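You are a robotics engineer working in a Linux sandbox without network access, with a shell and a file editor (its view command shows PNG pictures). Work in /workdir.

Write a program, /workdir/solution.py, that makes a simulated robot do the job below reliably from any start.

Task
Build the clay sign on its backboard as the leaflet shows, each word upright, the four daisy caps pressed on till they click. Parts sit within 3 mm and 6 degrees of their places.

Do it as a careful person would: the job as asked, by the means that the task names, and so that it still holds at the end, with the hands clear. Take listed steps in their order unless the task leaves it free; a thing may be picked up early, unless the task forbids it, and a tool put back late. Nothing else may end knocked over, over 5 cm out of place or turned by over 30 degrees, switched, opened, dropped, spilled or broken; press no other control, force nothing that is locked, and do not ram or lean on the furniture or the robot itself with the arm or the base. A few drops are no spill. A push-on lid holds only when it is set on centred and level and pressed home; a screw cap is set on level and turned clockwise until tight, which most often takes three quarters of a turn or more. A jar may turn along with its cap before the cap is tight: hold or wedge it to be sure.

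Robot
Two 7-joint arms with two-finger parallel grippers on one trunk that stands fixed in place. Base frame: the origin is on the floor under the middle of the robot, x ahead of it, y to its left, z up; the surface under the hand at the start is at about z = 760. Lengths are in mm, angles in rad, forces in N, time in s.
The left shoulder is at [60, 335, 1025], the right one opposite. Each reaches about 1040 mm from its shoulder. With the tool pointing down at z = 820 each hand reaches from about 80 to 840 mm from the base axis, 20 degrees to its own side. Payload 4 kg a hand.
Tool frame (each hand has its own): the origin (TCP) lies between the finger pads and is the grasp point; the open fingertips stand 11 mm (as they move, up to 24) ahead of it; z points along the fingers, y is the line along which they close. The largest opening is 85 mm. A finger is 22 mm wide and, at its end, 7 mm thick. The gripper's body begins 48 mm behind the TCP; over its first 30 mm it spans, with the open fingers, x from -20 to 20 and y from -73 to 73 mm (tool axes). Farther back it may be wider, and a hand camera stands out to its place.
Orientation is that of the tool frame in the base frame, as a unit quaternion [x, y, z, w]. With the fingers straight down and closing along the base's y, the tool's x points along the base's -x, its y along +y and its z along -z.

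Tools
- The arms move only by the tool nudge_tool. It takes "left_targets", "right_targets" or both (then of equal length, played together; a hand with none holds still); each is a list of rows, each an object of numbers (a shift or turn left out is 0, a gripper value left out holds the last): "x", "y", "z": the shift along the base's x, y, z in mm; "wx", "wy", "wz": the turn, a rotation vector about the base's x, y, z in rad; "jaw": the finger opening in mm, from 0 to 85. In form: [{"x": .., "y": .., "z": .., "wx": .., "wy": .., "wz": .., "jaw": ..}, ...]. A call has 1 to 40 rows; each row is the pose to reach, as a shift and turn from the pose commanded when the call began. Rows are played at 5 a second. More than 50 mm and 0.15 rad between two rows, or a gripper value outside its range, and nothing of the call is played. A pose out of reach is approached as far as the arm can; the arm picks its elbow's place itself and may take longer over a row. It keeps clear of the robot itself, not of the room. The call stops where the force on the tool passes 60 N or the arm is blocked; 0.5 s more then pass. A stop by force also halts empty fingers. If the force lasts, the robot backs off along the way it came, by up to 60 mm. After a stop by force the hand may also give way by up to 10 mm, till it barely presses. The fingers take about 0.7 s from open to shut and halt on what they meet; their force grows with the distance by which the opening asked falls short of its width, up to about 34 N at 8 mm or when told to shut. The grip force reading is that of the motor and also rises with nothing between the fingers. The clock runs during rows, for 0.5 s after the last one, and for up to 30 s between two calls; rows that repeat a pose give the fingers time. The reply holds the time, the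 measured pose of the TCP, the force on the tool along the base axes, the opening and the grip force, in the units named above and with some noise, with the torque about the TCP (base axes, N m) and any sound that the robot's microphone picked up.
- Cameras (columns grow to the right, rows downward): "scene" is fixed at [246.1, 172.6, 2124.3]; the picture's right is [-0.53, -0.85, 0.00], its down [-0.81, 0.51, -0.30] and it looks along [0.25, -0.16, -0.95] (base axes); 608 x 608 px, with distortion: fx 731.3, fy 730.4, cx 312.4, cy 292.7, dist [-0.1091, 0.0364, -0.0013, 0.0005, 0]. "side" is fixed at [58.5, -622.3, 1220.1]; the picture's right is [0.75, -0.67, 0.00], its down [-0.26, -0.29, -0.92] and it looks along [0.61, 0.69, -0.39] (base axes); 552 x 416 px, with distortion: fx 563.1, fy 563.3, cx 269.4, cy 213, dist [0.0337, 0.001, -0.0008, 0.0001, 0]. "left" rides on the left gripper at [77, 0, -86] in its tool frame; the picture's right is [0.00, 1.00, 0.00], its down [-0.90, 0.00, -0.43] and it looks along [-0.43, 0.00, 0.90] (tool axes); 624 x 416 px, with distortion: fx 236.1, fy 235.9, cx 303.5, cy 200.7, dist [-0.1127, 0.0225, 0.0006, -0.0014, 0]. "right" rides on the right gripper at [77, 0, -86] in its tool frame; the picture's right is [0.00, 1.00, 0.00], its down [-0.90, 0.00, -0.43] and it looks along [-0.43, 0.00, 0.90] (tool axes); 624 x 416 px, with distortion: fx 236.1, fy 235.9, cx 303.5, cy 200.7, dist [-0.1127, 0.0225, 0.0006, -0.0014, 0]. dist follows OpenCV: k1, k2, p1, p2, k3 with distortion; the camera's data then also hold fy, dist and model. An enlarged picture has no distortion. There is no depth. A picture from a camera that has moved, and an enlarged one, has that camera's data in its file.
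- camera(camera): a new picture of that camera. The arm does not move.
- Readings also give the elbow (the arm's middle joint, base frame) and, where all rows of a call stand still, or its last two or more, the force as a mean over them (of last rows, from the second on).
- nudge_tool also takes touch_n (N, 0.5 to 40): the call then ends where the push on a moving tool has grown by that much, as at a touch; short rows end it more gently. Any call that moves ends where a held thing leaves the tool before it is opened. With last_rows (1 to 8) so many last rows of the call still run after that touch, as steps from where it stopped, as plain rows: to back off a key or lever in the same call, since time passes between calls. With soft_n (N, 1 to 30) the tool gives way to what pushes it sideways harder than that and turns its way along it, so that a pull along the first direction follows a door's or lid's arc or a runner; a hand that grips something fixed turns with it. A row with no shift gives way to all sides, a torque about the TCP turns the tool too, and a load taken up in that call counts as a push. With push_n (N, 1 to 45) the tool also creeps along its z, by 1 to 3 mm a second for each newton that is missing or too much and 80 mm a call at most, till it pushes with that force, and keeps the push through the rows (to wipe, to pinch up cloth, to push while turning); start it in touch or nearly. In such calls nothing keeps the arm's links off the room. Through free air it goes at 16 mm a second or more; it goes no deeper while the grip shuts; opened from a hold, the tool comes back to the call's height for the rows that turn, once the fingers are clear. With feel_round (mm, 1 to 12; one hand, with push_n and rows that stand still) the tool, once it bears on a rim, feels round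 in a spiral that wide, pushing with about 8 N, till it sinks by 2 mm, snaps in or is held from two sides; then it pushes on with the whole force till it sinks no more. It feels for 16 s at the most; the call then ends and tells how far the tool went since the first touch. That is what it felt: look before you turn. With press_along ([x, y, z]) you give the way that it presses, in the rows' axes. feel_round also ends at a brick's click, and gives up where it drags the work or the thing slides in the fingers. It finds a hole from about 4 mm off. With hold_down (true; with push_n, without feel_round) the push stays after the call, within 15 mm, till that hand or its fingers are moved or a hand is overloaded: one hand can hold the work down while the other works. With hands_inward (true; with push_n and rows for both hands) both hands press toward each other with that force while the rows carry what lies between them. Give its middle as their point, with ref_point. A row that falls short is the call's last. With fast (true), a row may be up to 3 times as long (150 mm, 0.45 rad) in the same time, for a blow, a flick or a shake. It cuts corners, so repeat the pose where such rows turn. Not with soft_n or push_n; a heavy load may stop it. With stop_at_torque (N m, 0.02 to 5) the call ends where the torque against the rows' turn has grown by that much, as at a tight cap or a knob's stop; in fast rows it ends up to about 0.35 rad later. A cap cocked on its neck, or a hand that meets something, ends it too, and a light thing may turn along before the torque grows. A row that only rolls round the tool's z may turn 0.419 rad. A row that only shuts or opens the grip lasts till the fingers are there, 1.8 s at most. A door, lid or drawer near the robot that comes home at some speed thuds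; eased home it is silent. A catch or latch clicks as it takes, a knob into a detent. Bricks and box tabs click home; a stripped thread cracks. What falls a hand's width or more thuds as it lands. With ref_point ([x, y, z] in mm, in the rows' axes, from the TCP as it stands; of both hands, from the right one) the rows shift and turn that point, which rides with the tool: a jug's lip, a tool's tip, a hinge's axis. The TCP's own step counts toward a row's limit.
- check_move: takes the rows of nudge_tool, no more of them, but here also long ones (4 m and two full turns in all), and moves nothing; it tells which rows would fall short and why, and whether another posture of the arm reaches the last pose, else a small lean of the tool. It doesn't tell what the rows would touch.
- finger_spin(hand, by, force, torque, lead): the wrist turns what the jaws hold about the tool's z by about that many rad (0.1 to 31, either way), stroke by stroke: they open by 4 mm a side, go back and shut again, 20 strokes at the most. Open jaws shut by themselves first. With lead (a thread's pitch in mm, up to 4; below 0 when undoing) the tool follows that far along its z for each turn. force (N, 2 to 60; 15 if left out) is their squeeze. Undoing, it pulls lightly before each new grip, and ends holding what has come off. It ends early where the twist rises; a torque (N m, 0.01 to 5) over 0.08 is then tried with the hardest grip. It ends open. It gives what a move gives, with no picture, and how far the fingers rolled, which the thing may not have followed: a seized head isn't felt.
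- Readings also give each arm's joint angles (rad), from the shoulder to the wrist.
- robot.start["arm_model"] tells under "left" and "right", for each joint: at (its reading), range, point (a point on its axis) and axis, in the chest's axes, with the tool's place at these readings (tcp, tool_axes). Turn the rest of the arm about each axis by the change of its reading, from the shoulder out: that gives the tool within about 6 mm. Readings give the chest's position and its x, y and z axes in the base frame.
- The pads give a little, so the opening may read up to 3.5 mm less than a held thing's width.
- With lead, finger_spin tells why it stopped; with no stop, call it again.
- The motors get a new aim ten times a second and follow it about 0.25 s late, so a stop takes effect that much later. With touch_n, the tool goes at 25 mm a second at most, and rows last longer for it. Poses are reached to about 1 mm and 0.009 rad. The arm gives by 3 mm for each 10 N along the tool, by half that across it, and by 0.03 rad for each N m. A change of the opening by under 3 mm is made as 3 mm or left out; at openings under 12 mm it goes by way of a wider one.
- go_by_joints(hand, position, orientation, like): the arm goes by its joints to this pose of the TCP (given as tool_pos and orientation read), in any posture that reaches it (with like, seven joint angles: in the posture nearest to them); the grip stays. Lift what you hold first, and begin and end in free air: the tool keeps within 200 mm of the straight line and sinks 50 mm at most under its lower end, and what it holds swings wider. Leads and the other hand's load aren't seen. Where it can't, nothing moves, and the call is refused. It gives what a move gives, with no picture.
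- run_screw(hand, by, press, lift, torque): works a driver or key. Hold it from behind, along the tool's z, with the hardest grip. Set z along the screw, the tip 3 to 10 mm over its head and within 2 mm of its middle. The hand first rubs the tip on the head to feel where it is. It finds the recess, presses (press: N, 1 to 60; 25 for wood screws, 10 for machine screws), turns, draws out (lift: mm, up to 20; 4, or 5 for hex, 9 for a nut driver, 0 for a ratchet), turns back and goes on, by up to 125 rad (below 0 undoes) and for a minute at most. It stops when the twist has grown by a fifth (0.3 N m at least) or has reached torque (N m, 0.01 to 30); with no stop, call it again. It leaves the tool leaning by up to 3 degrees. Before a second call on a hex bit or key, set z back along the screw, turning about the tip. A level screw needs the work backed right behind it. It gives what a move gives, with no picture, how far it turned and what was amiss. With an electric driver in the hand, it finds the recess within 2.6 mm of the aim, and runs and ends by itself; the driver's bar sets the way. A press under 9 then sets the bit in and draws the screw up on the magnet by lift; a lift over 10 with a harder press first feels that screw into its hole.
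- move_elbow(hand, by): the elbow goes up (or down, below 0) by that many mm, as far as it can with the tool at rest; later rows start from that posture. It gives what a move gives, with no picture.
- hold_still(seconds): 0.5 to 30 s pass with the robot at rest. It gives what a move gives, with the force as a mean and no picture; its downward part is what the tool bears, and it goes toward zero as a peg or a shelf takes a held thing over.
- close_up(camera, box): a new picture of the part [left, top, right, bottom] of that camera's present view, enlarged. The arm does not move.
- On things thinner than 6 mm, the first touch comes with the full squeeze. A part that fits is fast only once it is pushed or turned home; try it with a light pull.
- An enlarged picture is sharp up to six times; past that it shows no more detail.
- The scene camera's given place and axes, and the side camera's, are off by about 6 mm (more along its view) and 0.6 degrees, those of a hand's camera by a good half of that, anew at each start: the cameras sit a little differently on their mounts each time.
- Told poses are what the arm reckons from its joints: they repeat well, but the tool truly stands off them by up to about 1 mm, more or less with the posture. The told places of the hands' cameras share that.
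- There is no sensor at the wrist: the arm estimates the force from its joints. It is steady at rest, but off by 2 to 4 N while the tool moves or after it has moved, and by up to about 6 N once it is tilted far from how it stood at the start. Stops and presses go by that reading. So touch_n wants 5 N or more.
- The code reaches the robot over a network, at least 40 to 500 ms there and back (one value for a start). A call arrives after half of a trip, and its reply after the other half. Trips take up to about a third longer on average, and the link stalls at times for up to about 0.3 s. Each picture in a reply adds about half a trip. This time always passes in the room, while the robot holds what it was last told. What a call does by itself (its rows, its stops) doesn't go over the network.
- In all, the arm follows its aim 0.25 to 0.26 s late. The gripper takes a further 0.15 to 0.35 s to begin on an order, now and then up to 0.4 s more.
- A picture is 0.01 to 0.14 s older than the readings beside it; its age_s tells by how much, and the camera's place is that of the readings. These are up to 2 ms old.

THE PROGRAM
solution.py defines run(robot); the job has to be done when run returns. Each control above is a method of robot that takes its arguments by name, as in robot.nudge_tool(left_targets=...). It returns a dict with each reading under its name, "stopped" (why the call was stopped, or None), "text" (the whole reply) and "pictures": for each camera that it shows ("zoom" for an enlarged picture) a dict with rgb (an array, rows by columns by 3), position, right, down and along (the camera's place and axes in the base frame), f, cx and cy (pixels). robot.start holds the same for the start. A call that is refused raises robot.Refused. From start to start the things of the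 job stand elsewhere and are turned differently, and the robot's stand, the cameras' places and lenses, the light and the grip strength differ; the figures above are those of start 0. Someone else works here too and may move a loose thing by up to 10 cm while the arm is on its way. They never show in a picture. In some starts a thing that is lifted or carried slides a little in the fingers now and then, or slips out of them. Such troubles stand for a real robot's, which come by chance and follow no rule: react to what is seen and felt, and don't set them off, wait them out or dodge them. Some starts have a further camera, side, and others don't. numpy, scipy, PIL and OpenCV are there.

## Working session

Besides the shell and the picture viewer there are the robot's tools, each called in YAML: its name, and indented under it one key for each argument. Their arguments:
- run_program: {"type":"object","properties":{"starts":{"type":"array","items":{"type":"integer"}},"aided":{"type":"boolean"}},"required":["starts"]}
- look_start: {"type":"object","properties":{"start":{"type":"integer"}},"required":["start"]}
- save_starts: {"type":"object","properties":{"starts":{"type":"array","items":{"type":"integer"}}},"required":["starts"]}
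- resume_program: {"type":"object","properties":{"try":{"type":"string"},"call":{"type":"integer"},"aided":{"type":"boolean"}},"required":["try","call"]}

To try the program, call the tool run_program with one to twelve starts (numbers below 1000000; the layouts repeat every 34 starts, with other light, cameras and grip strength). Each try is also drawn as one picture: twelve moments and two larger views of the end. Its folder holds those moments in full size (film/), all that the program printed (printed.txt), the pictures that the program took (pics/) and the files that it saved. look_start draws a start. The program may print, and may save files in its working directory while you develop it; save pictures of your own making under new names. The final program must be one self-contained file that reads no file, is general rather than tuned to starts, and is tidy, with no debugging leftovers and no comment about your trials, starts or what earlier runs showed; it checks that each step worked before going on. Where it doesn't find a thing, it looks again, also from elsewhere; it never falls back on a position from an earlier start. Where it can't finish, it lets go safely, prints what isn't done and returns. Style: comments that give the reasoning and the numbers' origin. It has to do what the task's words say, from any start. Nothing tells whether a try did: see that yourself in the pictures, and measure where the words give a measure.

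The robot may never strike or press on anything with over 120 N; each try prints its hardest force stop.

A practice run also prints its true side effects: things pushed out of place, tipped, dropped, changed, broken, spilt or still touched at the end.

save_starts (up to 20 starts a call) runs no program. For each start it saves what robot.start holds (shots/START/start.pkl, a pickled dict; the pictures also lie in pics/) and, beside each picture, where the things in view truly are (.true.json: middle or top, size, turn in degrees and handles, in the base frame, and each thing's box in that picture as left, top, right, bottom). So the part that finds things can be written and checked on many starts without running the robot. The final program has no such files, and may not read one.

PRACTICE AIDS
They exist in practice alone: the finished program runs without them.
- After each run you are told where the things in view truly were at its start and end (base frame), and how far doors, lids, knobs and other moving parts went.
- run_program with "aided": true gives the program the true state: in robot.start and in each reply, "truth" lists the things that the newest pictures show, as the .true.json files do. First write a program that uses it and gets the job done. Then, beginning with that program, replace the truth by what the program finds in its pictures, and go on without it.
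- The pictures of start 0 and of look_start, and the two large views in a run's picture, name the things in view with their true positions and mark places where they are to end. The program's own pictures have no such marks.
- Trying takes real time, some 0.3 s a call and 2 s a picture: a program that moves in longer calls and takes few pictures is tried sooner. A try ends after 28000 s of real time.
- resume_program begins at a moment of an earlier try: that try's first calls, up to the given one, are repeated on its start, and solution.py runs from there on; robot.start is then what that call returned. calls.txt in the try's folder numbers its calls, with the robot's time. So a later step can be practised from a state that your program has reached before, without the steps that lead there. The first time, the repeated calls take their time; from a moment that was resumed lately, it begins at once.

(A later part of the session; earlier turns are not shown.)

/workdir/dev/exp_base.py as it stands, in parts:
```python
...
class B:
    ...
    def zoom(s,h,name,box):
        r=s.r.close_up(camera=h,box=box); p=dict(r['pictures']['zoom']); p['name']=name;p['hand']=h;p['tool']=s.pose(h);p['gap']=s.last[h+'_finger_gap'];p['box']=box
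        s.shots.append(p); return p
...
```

View /tmp/a.png

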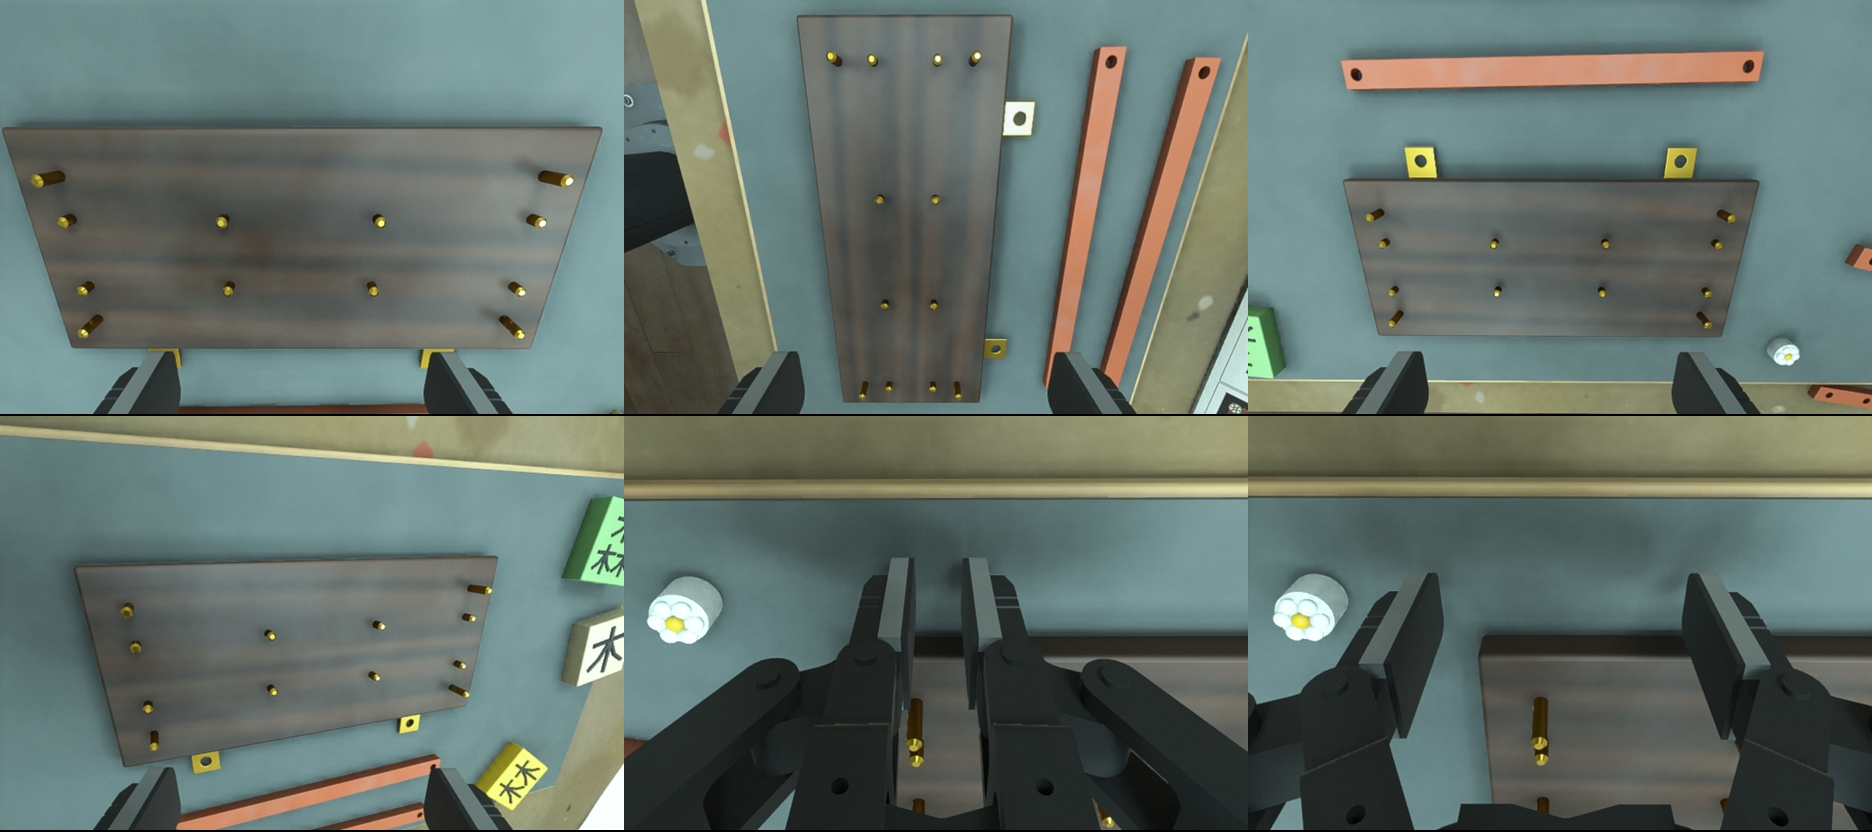

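```bash
cd /workdir; python3 - <<'E'
import pickle,cv2,sys,numpy as np
from scipy.optimize import least_squares
from scipy.spatial.transform import Rotation as Rot
np.set_printoptions(precision=2,suppress=True,linewidth=200)
S=[s for s in pickle.load(open('runs/005_start0/shots.pkl','rb')) if s['name']=='board']
pins=[(581+a*35.5,60+b*107,798) for a in(-1,1) for b in(-1,1)]+[(581+a*17,60+b*35.7,788) for a in(-1,1) for b in(-3,-1,1,3)]
pins=np.array(pins,float)
def proj(s,X,fix=np.zeros(6)):
    R=np.array([s['right'],s['down'],s['along']]); v=(X-s['position'])@R.T
    v=Rot.from_rotvec(fix[3:]).inv().apply(v-fix[:3])
    return np.c_[s['cx']+s['f']*v[:,0]/v[:,2],s['cy']+s['f']*v[:,1]/v[:,2]]
crops=[]
for s in S:
    uv=proj(s,pins); im=s['rgb']
    row=[]
    for u,v in uv:
        row.append(cv2.resize(cv2.getRectSubPix(im,(44,44),(u,v)),None,fx=3,fy=3,interpolation=cv2.INTER_CUBIC))
    crops.append(np.hstack(row))
cv2.imwrite('/tmp/a.png',np.vstack(crops[:6])[:,:,::-1])
E
```

```text
(no output)
```

View /tmp/a.png

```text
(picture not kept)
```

```bash
cd /workdir; ls . dev runs; cat > dev/p0_head.py <<'E'
"""Builds the clay sign: frame strips onto their pins, word tiles into the frame, caps on top.

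Every part is found with the hand cameras by fitting its edges in several pictures.  A part
that lies on its side or upside down, or out of reach of the hand that can reach its place,
is first turned or moved on the work board.  Each part is measured again in the fingers just
above its place, set down by touch, and looked at before the next one is fetched.

Lengths are in mm and angles in rad.  Poses are 4 x 4 matrices in the base frame unless a
name says otherwise.
"""
import itertools

import cv2
import numpy as np
from scipy.spatial.transform import Rotation

E
cat > dev/p1_geom.py <<'E'

# ---------------------------------------------------------------------------------------------
# Poses and solids
# ---------------------------------------------------------------------------------------------

X, Y, Z = np.eye(3)
DEG = np.pi / 180


def unit(v):
    return v / np.maximum(np.linalg.norm(v, axis=-1, keepdims=True), 1e-9)


def turn(rotation_vector):
    return cv2.Rodrigues(np.asarray(rotation_vector, float))[0]


def turn_of(rotation):
    return Rotation.from_matrix(rotation).as_rotvec()


def angle_between(a, b):
    return np.arccos(np.clip(unit(a) @ unit(b), -1, 1))


def turn_onto(a, b):
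    """The smallest rotation that takes direction a to direction b."""
    axis = np.cross(a, b)
    if np.linalg.norm(axis) < 1e-9:
        axis = np.cross(a, X if abs(a[0]) < 0.9 else Y)
    return turn(unit(axis) * angle_between(a, b))


def pose(position=(0, 0, 0), rotation=np.eye(3)):
    matrix = np.eye(4)
    matrix[:3, :3], matrix[:3, 3] = rotation, position
    return matrix


def inverse(matrix):
    return pose(-matrix[:3, :3].T @ matrix[:3, 3], matrix[:3, :3].T)


def apply(matrix, points):
    return np.asarray(points, float) @ matrix[:3, :3].T + matrix[:3, 3]


def shifted(matrix, shift):
    return pose(matrix[:3, 3] + shift, matrix[:3, :3])


def twisted(matrix, twist):
    """The pose shifted by twist[:3] and turned about its own origin by twist[3:]."""
    return pose(matrix[:3, 3] + twist[:3], turn(twist[3:]) @ matrix[:3, :3])


def twist_between(a, b):
    return np.r_[b[:3, 3] - a[:3, 3], turn_of(b[:3, :3] @ a[:3, :3].T)]


def wrap(angle):
    return (angle + np.pi) % (2 * np.pi) - np.pi


class Solid:
    """A box, or a cylinder about its z, for clearance and line-of-sight tests."""

    def __init__(self, place, half, is_round=False):
        self.place, self.half, self.is_round = place, np.asarray(half, float), is_round

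    @classmethod
    def between(cls, corner, opposite):
        corner, opposite = np.asarray(corner, float), np.asarray(opposite, float)
        return cls(pose((corner + opposite) / 2), np.abs(opposite - corner) / 2)

    def moved(self, by):
        return Solid(by @ self.place, self.half, self.is_round)

    def local(self, points):
        return (points - self.place[:3, 3]) @ self.place[:3, :3]

    def distance(self, points):
        """Signed distance of points from the surface, below zero inside."""
        local = self.local(points)
        out = np.abs(local) - self.half
        if self.is_round:
            radial = np.hypot(local[..., 0], local[..., 1]) - self.half[0]
            out = np.stack([radial, out[..., 2]], -1)
        return np.linalg.norm(np.maximum(out, 0), axis=-1) + np.minimum(out.max(-1), 0)

    def hides(self, eye, points, margin=0.0):
        """Which of the points the solid, taken as a box, hides from the eye."""
        start = self.local(eye)
        ray = self.local(points) - start
        ray = np.where(np.abs(ray) < 1e-9, 1e-9, ray)
        low, high = (-self.half - margin - start) / ray, (self.half + margin - start) / ray
        enter, leave = np.minimum(low, high).max(-1), np.maximum(low, high).min(-1)
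        return (enter < leave) & (leave > 0) & (enter < 1)

    def surface(self, step):
        """Points on the surface, about step apart."""
        ticks = [np.linspace(-h, h, max(2, int(np.ceil(2 * h / step)) + 1)) for h in self.half]
        grid = np.stack(np.meshgrid(*ticks, indexing='ij'), -1).reshape(-1, 3)
        grid = grid[(np.abs(grid) > self.half - 1e-6).any(1)]
        if self.is_round:
            radius = np.maximum(np.hypot(grid[:, 0], grid[:, 1]), 1e-9)
            grid[:, :2] *= (np.abs(grid[:, :2]).max(1) / radius)[:, None]
        return apply(self.place, grid)

E
python3 - <<'E'
# rough dimensions of the parts from the earlier close-ups
import json,cv2,numpy as np,glob
fs=sorted(glob.glob('/workdir/runs/004_start0/pics/*zoom.json'))
print([f[-13:-10] for f in fs])
import sys; sys.path.insert(0,'/workdir/dev')
def rect(f,c,z,half,s,yaw=0):
    d=json.load(open(f)); im=cv2.imread(f[:-4]+'png')
    g=(np.arange(int(2*half*s))+.5)/s-half
    a,b=np.meshgrid(g,-g); t=np.radians(yaw)
    P=np.stack([c[0]+a*np.cos(t)-b*np.sin(t),c[1]+a*np.sin(t)+b*np.cos(t),np.full_like(a,z)],-1)-d['position']
    w=P@d['along']
    return cv2.remap(im,(d['cx']+d['f']*(P@d['right'])/w).astype('f4'),(d['cy']+d['f']*(P@d['down'])/w).astype('f4'),cv2.INTER_CUBIC)
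ims=[rect(fs[13],(602,330),783.5,32,9,100),rect(fs[14],(727,269),783.5,32,9,144),rect(fs[12],(518,299),783.5,32,9,83)]
cv2.imwrite('/tmp/a.png',np.hstack(ims))
E
```

```text
.:
dev
pics
runs
shots
solution.py
start0

dev:
exp_base.py
mont.py

runs:
003_start0
004_start0
005_start0
['003', '004', '005', '007', '008', '009', '010', '011', '012', '016', '017', '018', '022', '023', '024', '027', '028', '030', '031', '034']
```

View /tmp/a.png

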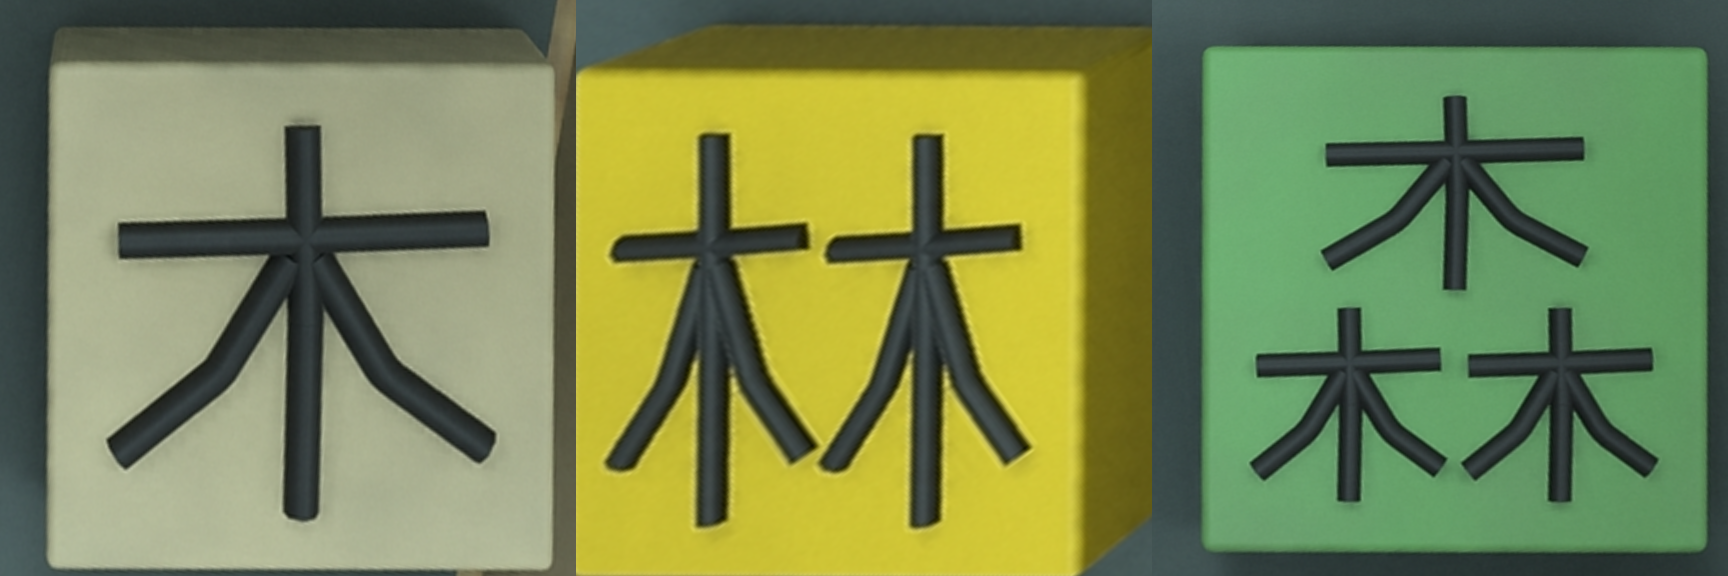

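```bash
cd /workdir; df -h . | tail -1; cat > dev/p2_models.py <<'E'

# ---------------------------------------------------------------------------------------------
# The things of the job.  Their sizes were measured in close-up pictures.
# ---------------------------------------------------------------------------------------------

# A picture is turned into four channels that hardly depend on exposure: log brightness, red
# over green, green over blue, and blue over red.  A cue weighs them so that the result rises
# on crossing an edge outward; a fifth entry of 1 accepts a step either way.
OFF_RED = (0, -3, 0, 0, 0)
OFF_DARK = (0.7, 0, 0, 0, 0)
OFF_WHITE = (-1, 0, 0, 0, 0)
OFF_YELLOW = (0, 0, -2, 0, 0)
ONTO_MAT = (0.3, 0, 0, 4, 0)
OFF_MAT = (0, 0, 0, -3, 0)
CREASE = (1.3, 0, 0, 0, 1)
ANY_STEP = (1, 2, 2, 2, 1)


def edges(points, tangents, outward, cue):
    """Edge samples as rows of point, tangent, outward direction and cue."""
    rows = np.empty((len(points), 14))
    rows[:, :3], rows[:, 3:6], rows[:, 6:9], rows[:, 9:] = points, tangents, outward, cue
    return rows


def spaced(length, step):
    """Offsets from the middle of a length, about step apart and clear of its ends."""
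    count = max(1, int(round(length / step)))
    return ((np.arange(count) + 0.5) / count - 0.5) * length


def spokes(count):
    angles = np.arange(count) * 2 * np.pi / count
    return np.c_[np.cos(angles), np.sin(angles), np.zeros(count)]


def dot(a, b):
    return (a * b).sum(-1)


def cross(a, b):
    """np.cross for the inner loops, where its overhead would dominate."""
    return a[..., [1, 2, 0]] * b[..., [2, 0, 1]] - a[..., [2, 0, 1]] * b[..., [1, 2, 0]]


class BoxEdges:
    """The twelve rounded edges of a box, as an eye sees them."""

    def __init__(self, half, rounding, step, centre=(0, 0, 0)):
        self.rounding = rounding
        inner, axes, rows = np.asarray(half) - rounding, np.eye(3), []
        for k, sign_a, sign_b in itertools.product(range(3), (-1, 1), (-1, 1)):
            a, b = (k + 1) % 3, (k + 2) % 3
            for offset in spaced(2 * inner[k], min(step, inner[k] / 2)):
                point = (axes[k] * offset + axes[a] * sign_a * inner[a]
                         + axes[b] * sign_b * inner[b])
                rows.append([point + centre, axes[k], axes[a] * sign_a, axes[b] * sign_b])
        self.points, self.tangents, self.face_a, self.face_b = np.moveaxis(np.array(rows), 1, 0)

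    def seen(self, eye, outline_cue, crease_cue=None):
        sight = unit(eye - self.points)
        facing_a, facing_b = dot(sight, self.face_a), dot(sight, self.face_b)
        corner = unit(self.face_a + self.face_b)
        across = unit(cross(sight, self.tangents))
        across *= np.sign(dot(across, corner))[:, None]
        rows = [edges(self.points + self.rounding * across, self.tangents, across,
                      outline_cue)[facing_a * facing_b < 0]]
        if crease_cue:
            # A face seen at a grazing angle is too narrow to tell its two edges apart.
            rows.append(edges(self.points + self.rounding * corner, self.tangents, across,
                              crease_cue)[np.minimum(facing_a, facing_b) > 0.2])
        return np.vstack(rows)


def circle(centre, radius, cue, count):
    """Samples of a circle that lies square to z."""
    out = spokes(count)
    return edges(np.asarray(centre) + radius * out, cross(Z, out), out, cue)


def cylinder_outline(eye, foot, radius, length, cue, count, step):
    """The outline of a cylinder that stands along z: two flanks, and half of either rim."""
    rows = []
    flank = unit(cross(Z, eye - foot))
    if abs(unit(eye - foot)[2]) < 0.97:
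        line = foot + np.outer(spaced(length, step) + length / 2, Z)
        rows += [edges(line + radius * side, Z, side, cue) for side in (flank, -flank)]
    for end, normal in ((foot, -Z), (foot + length * Z, Z)):
        rim = circle(end, radius, cue, count)
        sight = eye - rim[:, :3]
        rows.append(rim[dot(sight, normal) * dot(sight, rim[:, 6:9]) < 0])
    return np.vstack(rows)


class Strip:
    """A frame strip: x along it, z along its two through-holes.  Either face may be up."""
    WIDTH, THICKNESS, HOLE_RADIUS = 14.0, 9.0, 3.25

    def __init__(self, name, length, hole_offset, step):
        self.name, self.hole_offset = name, hole_offset
        self.half = np.array([length, self.WIDTH, self.THICKNESS]) / 2
        self.solid = Solid(pose(), self.half)
        self.box = BoxEdges(self.half, 0.4, step)
        self.holes = {face: np.vstack([circle((end * hole_offset, 0, face * self.half[2]),
                                              self.HOLE_RADIUS, OFF_DARK, 12)
                                       for end in (-1, 1)]) for face in (-1, 1)}

    def seen(self, eye):
        rows = [self.box.seen(eye, OFF_RED, CREASE)]
        for face, holes in self.holes.items():
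            rows.append(holes[unit(eye - holes[:, :3])[:, 2] * face > 0.3])
        return np.vstack(rows)


class Tile:
    """A word tile: x to the word's right, y to its top, strokes raised on the z face."""
    # The strokes of one tree character, in units of half its width and height.
    TREE = np.array([[(0, 0.98), (0, -0.98)], [(-0.92, 0.39), (0.92, 0.455)],
                     [(-0.07, 0.3), (-0.41, -0.26)], [(-0.41, -0.26), (-0.92, -0.67)],
                     [(0.07, 0.3), (0.41, -0.26)], [(0.41, -0.26), (0.92, -0.67)]])
    SIDE, THICKNESS, RELIEF = 55.0, 14.0, 2.0

    def __init__(self, name, stroke_radius, trees):
        """trees: middle and half sizes (x, y, width, height) of each tree in the word."""
        self.name, self.stroke_radius = name, stroke_radius
        self.half = np.array([self.SIDE, self.SIDE, self.THICKNESS]) / 2
        self.solid = Solid(pose(Z * self.RELIEF / 2), self.half + Z * self.RELIEF / 2)
        self.box = BoxEdges(self.half, 1.0, 5)
        self.strokes = np.vstack([self.TREE * tree[2:] + tree[:2] for tree in trees])
        rows = []
        for index, (start, end) in enumerate(self.strokes):
            along = np.r_[unit(end - start), 0]
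            others = np.delete(self.strokes, index, 0)
            for offset, side in itertools.product(spaced(np.linalg.norm(end - start), 4), (-1, 1)):
                point = np.r_[(start + end) / 2, self.half[2]] + along * offset
                out = side * cross(Z, along)
                # Where strokes meet there is no edge.
                if self.stroke_distance(point[:2] + out[:2] * stroke_radius,
                                        others) > stroke_radius + 0.8:
                    rows.append([point, along, out])
        self.points, self.tangents, self.outward = np.moveaxis(np.array(rows), 1, 0)

    @staticmethod
    def stroke_distance(points, strokes):
        start, run = strokes[:, 0], strokes[:, 1] - strokes[:, 0]
        offset = points[..., None, :] - start
        share = np.clip(dot(offset, run) / dot(run, run), 0, 1)
        return np.linalg.norm(offset - share[..., None] * run, axis=-1).min(-1)

    def seen(self, eye):
        sight = unit(eye - self.points)
        across = unit(cross(sight, self.tangents))
        across *= np.sign(dot(across, self.outward))[:, None]
        # A stroke is a half-sunk rod: its near edge is the line where it meets the tile.
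        across = np.where(across[:, 2:] < 0, self.outward, across)
        strokes = edges(self.points + self.stroke_radius * across, self.tangents, across, OFF_DARK)
        return np.vstack([self.box.seen(eye, ANY_STEP, CREASE), strokes[sight[:, 2] > 0.4]])


class Cap:
    """A daisy cap: z along its bore, toward the daisy; the origin is its body's middle."""
    name = 'daisy cap'
    RADIUS, BODY, RELIEF = 9.0, 10.0, 3.0
    EYE_RADIUS, EYE_HEIGHT, BORE_RADIUS = 2.8, 6.2, 3.0

    def __init__(self):
        self.half = np.array([self.RADIUS, self.RADIUS, self.BODY / 2])
        self.solid = Solid(pose(Z * self.RELIEF / 2), self.half + Z * self.RELIEF / 2, True)

    def seen(self, eye):
        facing, top = unit(eye)[2], self.half[2]
        rows = [cylinder_outline(eye, -top * Z, self.RADIUS, self.BODY, OFF_WHITE, 32, 1.5)]
        if facing > 0.45:
            rows.append(circle(self.EYE_HEIGHT * Z, self.EYE_RADIUS, OFF_YELLOW, 16))
        if facing < -0.3:
            rows.append(circle(-top * Z, self.BORE_RADIUS, OFF_DARK, 12))
        if abs(facing) > 0.25:
            rim = circle(np.sign(facing) * top * Z, self.RADIUS - 0.4, CREASE, 32)
            rows.append(rim[dot(unit(eye - rim[:, :3]), rim[:, 6:9]) > 0.2])
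        return np.vstack(rows)


class Backboard:
    """The sign's frame: origin in the middle of its face, y toward the hangers, z up."""
    half = np.array([128.0, 56.0, 5.0])
    HANGER_X, HANGER_SIDE = 89.0, 18.0
    PITCH, ROW, SHORT_ROW = 71.4, 35.7, 17.0
    PIN_RADIUS, PIN_CHAMFER, TALL_PIN, SHORT_PIN = 2.4, 0.9, 19.0, 8.0

    def __init__(self):
        self.box = BoxEdges(self.half, 1.0, 8, -self.half[2] * Z)
        self.columns = self.PITCH * np.array([-1.5, -0.5, 0.5, 1.5])
        self.pins = [(x, y * self.ROW, self.TALL_PIN) for x in self.columns[[0, 3]]
                     for y in (-1, 1)]
        self.pins += [(x, y * self.SHORT_ROW, self.SHORT_PIN) for x in self.columns
                      for y in (-1, 1)]
        self.solids = [Solid(pose(-self.half[2] * Z), self.half)]
        self.solids += [Solid(pose((x, y, height / 2)), (self.PIN_RADIUS,) * 2 + (height / 2,),
                              True) for x, y, height in self.pins]
        self.solids += [Solid(pose((x, self.half[1] + self.HANGER_SIDE / 2, -8.5)),
                              (self.HANGER_SIDE / 2,) * 2 + (1.5,))
                        for x in (-self.HANGER_X, self.HANGER_X)]

    def seen(self, eye):
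        outline = self.box.seen(eye, ONTO_MAT)
        at_hanger = (outline[:, 1] > 0) & (np.abs(np.abs(outline[:, 0]) - self.HANGER_X) < 12)
        return np.vstack([outline[~at_hanger]] + [
            cylinder_outline(eye, np.array([x, y, 0]), self.PIN_RADIUS,
                             height - self.PIN_CHAMFER, OFF_YELLOW, 12, 3)
            for x, y, height in self.pins])


class Mat:
    """The work board: origin in the middle of its face, x along its length."""
    half = np.array([300.0, 150.0, 4.5])
    RIM = 3.0  # the bare wood that shows round the blue-grey cover

    def __init__(self):
        self.solid = Solid(pose(-self.half[2] * Z), self.half)
        rows = []
        for k, sign in itertools.product((0, 1), (-1, 1)):
            along, out = np.eye(3)[k], sign * np.eye(3)[1 - k]
            line = np.outer(spaced(2 * self.half[k] - 20, 10), along)
            rows.append(edges(line + out * (self.half[1 - k] - self.RIM), along, out, OFF_MAT))
        self.cover = np.vstack(rows)

    def seen(self, eye):
        return self.cover


MAT, BACKBOARD, CAP = Mat(), Backboard(), Cap()
LONG_STRIP = Strip('long frame strip', 229.0, 1.5 * Backboard.PITCH, 7)
SHORT_STRIP = Strip('short frame strip', 56.0, Backboard.SHORT_ROW, 3.5)
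# In the leaflet's order, which is also left to right: one tree, two trees, three trees.
TILES = [Tile('one-tree tile', 1.9, [(0, 0, 22, 22)]),
         Tile('two-tree tile', 1.6, [(-11.5, 0, 10.9, 22), (11.5, 0, 10.9, 22)]),
         Tile('three-tree tile', 1.2, [(0, 11.5, 15.3, 10.8), (-11.5, -11.5, 10.9, 10.8),
                                       (11.5, -11.5, 10.9, 10.8)])]

E
cat > dev/p3_grip.py <<'E'

# ---------------------------------------------------------------------------------------------
# The gripper's shape, in the tool frame
# ---------------------------------------------------------------------------------------------

PAD_HALF_WIDTH, PAD_THICKNESS, WIDEST = 11.0, 7.5, 85.0
FINGERS_DOWN = np.diag([-1.0, 1.0, -1.0])


def fingertip(gap):
    """How far the fingertips stand ahead of the TCP: they swing on a 57 mm link.

    The constants come from touching a flat top at openings from 0 to 85 mm.
    """
    return np.sqrt(57.15 ** 2 - ((gap - 12) / 2) ** 2) - 32.8


def finger_solids(gap, opened=None):
    """Pad, pad's back and knuckle of both fingers; with opened, all they sweep in opening."""
    tip, inner, outer = fingertip(gap), gap / 2, max(gap, opened or 0) / 2 + PAD_THICKNESS
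    return [Solid.between((-width, side * inner, tip - back), (width, side * reach, tip - front))
            for width, reach, front, back in ((PAD_HALF_WIDTH, outer, 0, 38),
                                              (8, outer + 6, 11, 38), (14, outer + 20, 36, 62))
            for side in (-1, 1)]


LINKS = Solid.between((-20, -73, -78), (20, 73, -44))
PALM = Solid.between((-38, -65, -145), (38, 65, -78))
HAND_CAMERA = Solid.between((38, -26, -128), (103, 26, -68))
WRIST = Solid(pose((0, 0, -250)), (60, 60, 105), True)

E
cat > dev/p4_vision.py <<'E'

# ---------------------------------------------------------------------------------------------
# Pictures, and fitting a thing's edges to them
# ---------------------------------------------------------------------------------------------

class View:
    """A picture with its camera's place.  tool and gap tell where the own fingers are in it."""

    def __init__(self, picture, tool, gap, correction=np.eye(4)):
        self.told = pose(picture['position'], Rotation.from_matrix(
            np.c_[picture['right'], picture['down'], picture['along']]).as_matrix())
        self.camera = self.told @ correction
        self.focal = np.array([picture['f'], picture.get('fy', picture['f'])])
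        self.centre = np.array([picture['cx'], picture['cy']])
        self.distortion = picture.get('dist')
        self.rgb = np.asarray(picture['rgb'], np.float32)
        self.size = np.array(self.rgb.shape[1::-1])
        self.tool = tool
        self.gripper = [solid.moved(tool) for solid in finger_solids(gap) + [LINKS]]
        red, green, blue = np.moveaxis(cv2.GaussianBlur(self.rgb, (0, 0), 0.6), 2, 0)
        # The added constants keep the grain of dark areas from looking like colour.
        self.channels = np.dstack([np.log((red + green + blue) / 3 + 15),
                                   (red - green) / (red + green + 25),
                                   (green - blue) / (green + blue + 25),
                                   (blue - red) / (blue + red + 25)])

    @property
    def eye(self):
        return self.camera[:3, 3]

    def project(self, points):
        local = (points - self.eye) @ self.camera[:3, :3]
        flat = local[..., :2] / np.maximum(local[..., 2:], 1e-3)
        if self.distortion is not None:
            square = dot(flat, flat)[..., None]
            flat = flat * (1 + self.distortion[0] * square + self.distortion[1] * square ** 2)
        return flat * self.focal + self.centre

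    def ray(self, pixel):
        """The line of sight through a pixel of an undistorted picture."""
        return unit(self.camera[:3, :3] @ np.r_[(pixel - self.centre) / self.focal, 1])

    def shows(self, points, hidden_by=(), margin=0.7):
        pixels = self.project(points)
        shown = ((pixels > 2) & (pixels < self.size - 3)).all(-1)
        for solid in itertools.chain(self.gripper, hidden_by):
            shown &= ~solid.hides(self.eye, points, margin)
        return shown

    def sample(self, image, points):
        """The image's values where a 2-D array of points appears."""
        pixels = np.clip(self.project(points), -1e4, 1e4).astype(np.float32)
        return cv2.remap(image, pixels, None, cv2.INTER_LINEAR, borderMode=cv2.BORDER_REPLICATE)


FULL_CONTRAST = 0.12  # a step in a cue that counts as a sure edge; grain stays under a third


def match_edges(model, place, view, reach, hidden_by):
    """Looks across each visible edge sample, up to reach, for the step that its cue describes.

    Returns the samples, the directions searched, the offsets found, how sure each is (0 to 1),
    and the size of a pixel at each sample.
    """
    rows = model.seen((view.eye - place[:3, 3]) @ place[:3, :3])
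    points = apply(place, rows[:, :3])
    shown = view.shows(points, hidden_by)
    rows, points = rows[shown], points[shown]
    if not len(rows):
        return points, points, np.zeros(0), np.zeros(0), np.zeros(0)
    sight = points - view.eye
    across = unit(cross(sight, rows[:, 3:6] @ place[:3, :3].T))
    across *= np.sign(dot(across, rows[:, 6:9] @ place[:3, :3].T))[:, None]
    pixel = (sight @ view.camera[:3, 2]) / view.focal[0]
    step = max(reach / 10, 0.8 * float(np.median(pixel)))
    count = int(np.ceil(reach / step)) + 2
    offsets = np.arange(-count, count + 1) * step
    profile = view.sample(view.channels, points[:, None] + across[:, None] * offsets[:, None])
    change = (profile[:, 2:] - profile[:, :-2]) * rows[:, None, 9:13]
    rise = np.where(rows[:, 13:], np.sqrt(dot(change, change)), change.sum(-1))
    middle = rise[:, 1:-1]
    peaks = np.where((middle >= rise[:, :-2]) & (middle >= rise[:, 2:]), np.maximum(middle, 0), 0)
    # A near step wins over a far one unless that is much stronger.
    best = (np.sqrt(peaks) * np.exp(-0.5 * (offsets[2:-2] / reach) ** 2)).argmax(1)
    index = np.arange(len(rows))
    before, peak, after = (rise[index, best + k] for k in range(3))
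    fraction = np.clip((before - after) / (2 * np.minimum(before - 2 * peak + after, -1e-6)),
                       -0.5, 0.5)
    sure = np.clip(peaks[index, best] / FULL_CONTRAST, 0, 1)
    return points, across, offsets[2:-2][best] + fraction * step, sure, pixel


def edge_equations(match, reach, centre):
    """Weighted equations for a twist about centre that lays the samples on the steps found."""
    points, across, offsets, sure, pixel = match
    # Neighbouring samples share their errors, so each counts as no better than 0.25 mm.
    weight = sure / np.hypot(0.25, pixel) / np.sqrt(1 + (offsets / (0.4 * reach)) ** 2)
    return np.c_[across, cross(points - centre, across)] * weight[:, None], offsets * weight


# Spreads (mm, rad) within which a fit may move a pose, in the base frame's axes.
FREE = np.array([20, 20, 20, 0.7, 0.7, 0.7])
ON_ITS_LEVEL = np.array([20, 20, 0.01, 1e-4, 1e-4, 0.7])
COARSE, FINE = (4, 3, 2, 1.5, 1, 0.7), (1.5, 1, 0.7, 0.6)


def fit(model, place, views, reaches=COARSE, spread=FREE, hidden_by=(), expected=None):
    """Refines a pose by its edges.  Returns it with the share of edges that the views confirm."""
    expected = place if expected is None else expected
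    agreement = np.zeros(1)
    for reach in reaches:
        matches = [match_edges(model, place, view, reach, hidden_by) for view in views]
        match = [np.concatenate(column) for column in zip(*matches)]
        if len(match[0]) < 12:
            return place, 0.0
        left, right = edge_equations(match, reach, place[:3, 3])
        twist = np.linalg.solve(left.T @ left + np.diag(spread ** -2.0),
                                left.T @ right + twist_between(place, expected) / spread ** 2)
        place = twisted(place, twist)
        points, across, offsets, sure, pixel = match
        agreement = sure * np.exp(-0.5 * (offsets / np.hypot(0.4, pixel)) ** 2)
    return place, float(agreement.mean())


def calibrate(views, board, hidden_by=()):
    """Finds how the camera truly sits on the hand, from views of the backboard.

    The board's height, known by touch, and its level fix what turns about the vertical leave
    open.  Each view gets a small correction of its own for the arm's error in that posture.
    Returns the camera's correction and the board's pose.
    """
    spread = np.r_[[20, 20, 0.1, 5e-4, 5e-4, 0.5], [4] * 3, [0.01] * 3,
                   np.tile([0.3] * 3 + [7e-4] * 3, len(views))]
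    state = np.zeros(len(spread))
    for reach in (7, 6, 5, 4, 3, 2, 1.5, 1, 0.7, 0.7):
        place, correction = twisted(board, state[:6]), twisted(pose(), state[6:12])
        normal, target = np.diag(spread ** -2.0), -state / spread ** 2
        for index, view in enumerate(views):
            own = slice(12 + 6 * index, 18 + 6 * index)
            view.camera = twisted(view.told @ correction, state[own])
            match = match_edges(BACKBOARD, place, view, reach, hidden_by)
            on_board, right = edge_equations(match, reach, place[:3, 3])
            on_camera = -edge_equations(match, reach, view.eye)[0]
            left = np.zeros((len(right), len(state)))
            left[:, :6], left[:, own] = on_board, on_camera
            left[:, 6:12] = on_camera @ np.kron(np.eye(2), view.told[:3, :3])
            normal += left.T @ left
            target += left.T @ right
        state += np.linalg.solve(normal, target)
    return twisted(pose(), state[6:12]), twisted(board, state[:6])

E
cat > dev/lib.py <<'E'
import glob,os,pickle,json
_d=os.path.dirname(os.path.abspath(__file__))
for _f in sorted(glob.glob(_d+'/p[0-9]*.py')): exec(compile(open(_f).read(),_f,'exec'))
np.set_printoptions(precision=2,suppress=True,linewidth=200)
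def draw(view,items,scale=1,crop=None,size=None):
    im=view.rgb[:,:,::-1].astype(np.uint8).copy()
    o=np.zeros(2)
    if crop is not None:
        c=view.project(np.array(crop[0],float)); r=crop[1]*view.focal[0]/((crop[0]-view.eye)@view.camera[:3,2])
        scale=size/(2*r); o=c-r
        im=cv2.warpAffine(im,np.array([[scale,0,-o[0]*scale],[0,scale,-o[1]*scale]]),(size,size),flags=cv2.INTER_CUBIC)
    elif scale!=1: im=cv2.warpAffine(im,np.array([[scale,0,0],[0,scale,0.]]),tuple(int(v*scale) for v in view.size),flags=cv2.INTER_CUBIC)
    for m,T in items:
        rows=m.seen((view.eye-T[:3,3])@T[:3,:3]); P=apply(T,rows[:,:3]); ok=view.shows(P)
        for p in (view.project(P[ok])-o)*scale: cv2.circle(im,(int(p[0]*16),int(p[1]*16)),14,(255,0,255),-1,cv2.LINE_AA,4)
    return im
E
cat > /tmp/t4.py <<'E'
import sys; sys.path.insert(0,'/workdir/dev')
from lib import *
import time
S=[s for s in pickle.load(open('/workdir/runs/005_start0/shots.pkl','rb')) if s['name']=='board']
V=[View(s,pose(s['tool'][0],s['tool'][1].as_matrix()),s['gap']) for s in S]
B=pose((581,60,779),turn(-Z*np.pi/2))
t=time.time(); C,B=calibrate(V,B); print(time.time()-t,C[:3,3],turn_of(C[:3,:3])/DEG,B[:3,3],turn_of(B[:3,:3])/DEG)
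for v in V:
    print(twist_between(v.told@C,v.camera)*[1,1,1,1000,1000,1000],fit(BACKBOARD,B,[v],FINE)[1])
cv2.imwrite('/tmp/a.png',np.vstack([draw(V[i],[(BACKBOARD,B)],2) for i in (1,)]))
E
python3 /tmp/t4.py
```

```text
/dev/vda        252G  1.6G   80G   2% /
0.27112293243408203 [-1.6   0.28 -1.5 ] [-0.3   0.04 -0.69] [579.58  59.86 779.02] [ -0.01   0.   -89.37]
[ 0.18  0.04 -0.07  0.03 -0.17 -0.22] 0.7218037307907136
[ 0.06  0.03  0.    0.17 -0.06 -0.4 ] 0.7088221670150513
[-0.22 -0.17 -0.03 -0.13  0.29 -0.2 ] 0.7599206074750278
[ 0.04  0.01  0.1   0.03 -0.06 -0.14] 0.7119703466395456
[ 0.05 -0.03 -0.06  0.09 -0.15  0.02] 0.7445170736220869
[ 0.13  0.07 -0.17  0.26 -0.09 -0.25] 0.7598944814311342
[ 0.12  0.01 -0.27 -0.18  0.12 -0.24] 0.7180296576071166
[-0.01  0.26 -0.14  0.29  0.1   0.03] 0.7506702938662462
[-0.12 -0.43 -0.04 -0.49  0.29 -0.02] 0.6956692677473943
[-0.07  0.21 -0.07  0.33  0.15 -0.26] 0.730652806773544
```

View /tmp/a.png

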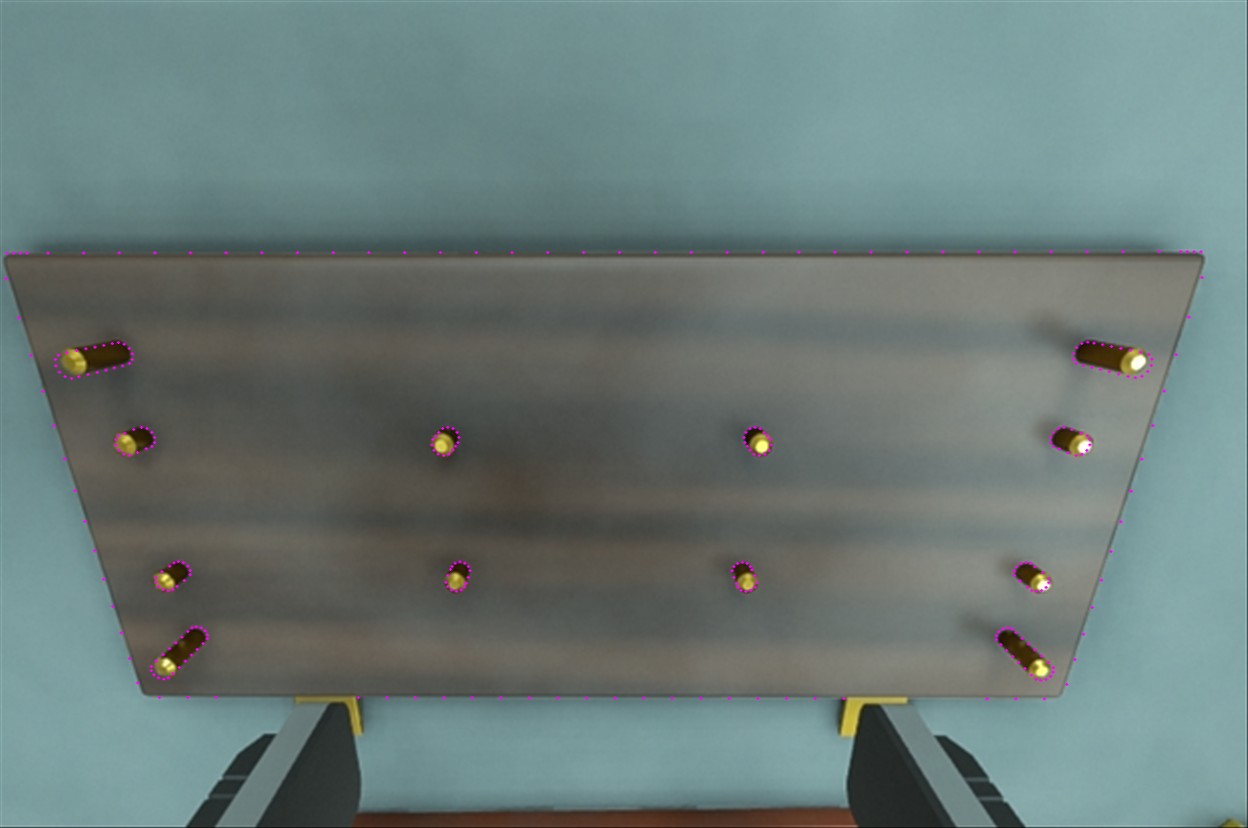

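```bash
cd /workdir; cat > /tmp/t5.py <<'E'
import sys; sys.path.insert(0,'/workdir/dev')
import lib
from lib import *
from scipy.optimize import minimize
S=[s for s in pickle.load(open('/workdir/runs/005_start0/shots.pkl','rb')) if s['name']=='board']
V=[View(s,pose(s['tool'][0],s['tool'][1].as_matrix()),s['gap']) for s in S]
B0=pose((580,60,779),turn(-Z*np.pi/2))
names=['hx','hy','hz','PITCH','ROW','SHORT_ROW','PIN_RADIUS','TALL_PIN','SHORT_PIN']
x=np.array([128,56,5,71.4,35.7,17,2.4,18,8.])
def ev(x,pr=False):
    Backboard.half=x[:3].copy()
    for n,v in zip(names[3:],x[3:]): setattr(Backboard,n,v)
    lib.BACKBOARD=m=Backboard()
    C,B=calibrate(V,B0); c=[]
    for v in V:
        p,a,o,s,px=match_edges(m,B,v,1.0,()); c.append(s*np.exp(-.5*(o/.35)**2))
    if pr: print(x,C[:3,3],turn_of(C[:3,:3])/DEG,B[:3,3],turn_of(B[:3,:3])/DEG,np.concatenate(c).mean())
    return np.concatenate(c).mean()
for it,d in enumerate((.4,.3,.2,.15,.1)):
    for k in range(len(x)):
        e=np.eye(len(x))[k]*d*(.4 if k==3 else 1)
        a,b,c=ev(x-e),ev(x),ev(x+e)
        den=a-2*b+c
        x=x+e*(np.clip((a-c)/(2*den),-1.5,1.5) if den<0 else np.sign(c-a))
    ev(x,True)
E
python3 /tmp/t5.py
```

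```text
[127.4   55.51   5.6   71.64  35.92  17.01   1.81  17.4    8.4 ] [-1.61 -0.39 -0.75] [-0.41 -0.03 -0.35] [579.58  59.92 779.05] [  0.     0.01 -89.75] 0.6649490672185415
[126.95  55.6    5.93  71.51  36.06  17.16   1.98  16.95   8.46] [-1.26 -0.99 -0.45] [-0.53 -0.1  -0.38] [579.61  59.96 779.05] [ -0.01   0.01 -89.74] 0.7225995464170387
[126.95  55.56   5.73  71.52  36.07  17.08   2.03  16.65   8.26] [-1.27 -1.1  -0.36] [-0.55 -0.1  -0.35] [579.6   59.95 779.05] [ -0.01   0.01 -89.77] 0.7288581492128945
[126.88  55.55   5.96  71.52  36.07  17.08   2.03  16.59   8.26] [-1.29 -1.11 -0.3 ] [-0.55 -0.09 -0.37] [579.61  59.95 779.05] [ -0.01   0.01 -89.74] 0.7309642452658667
[126.88  55.53   6.02  71.52  36.05  17.07   2.03  16.55   8.41] [-1.27 -1.05 -0.3 ] [-0.54 -0.1  -0.37] [579.62  59.95 779.06] [ -0.01   0.01 -89.75] 0.7280661920390465
```

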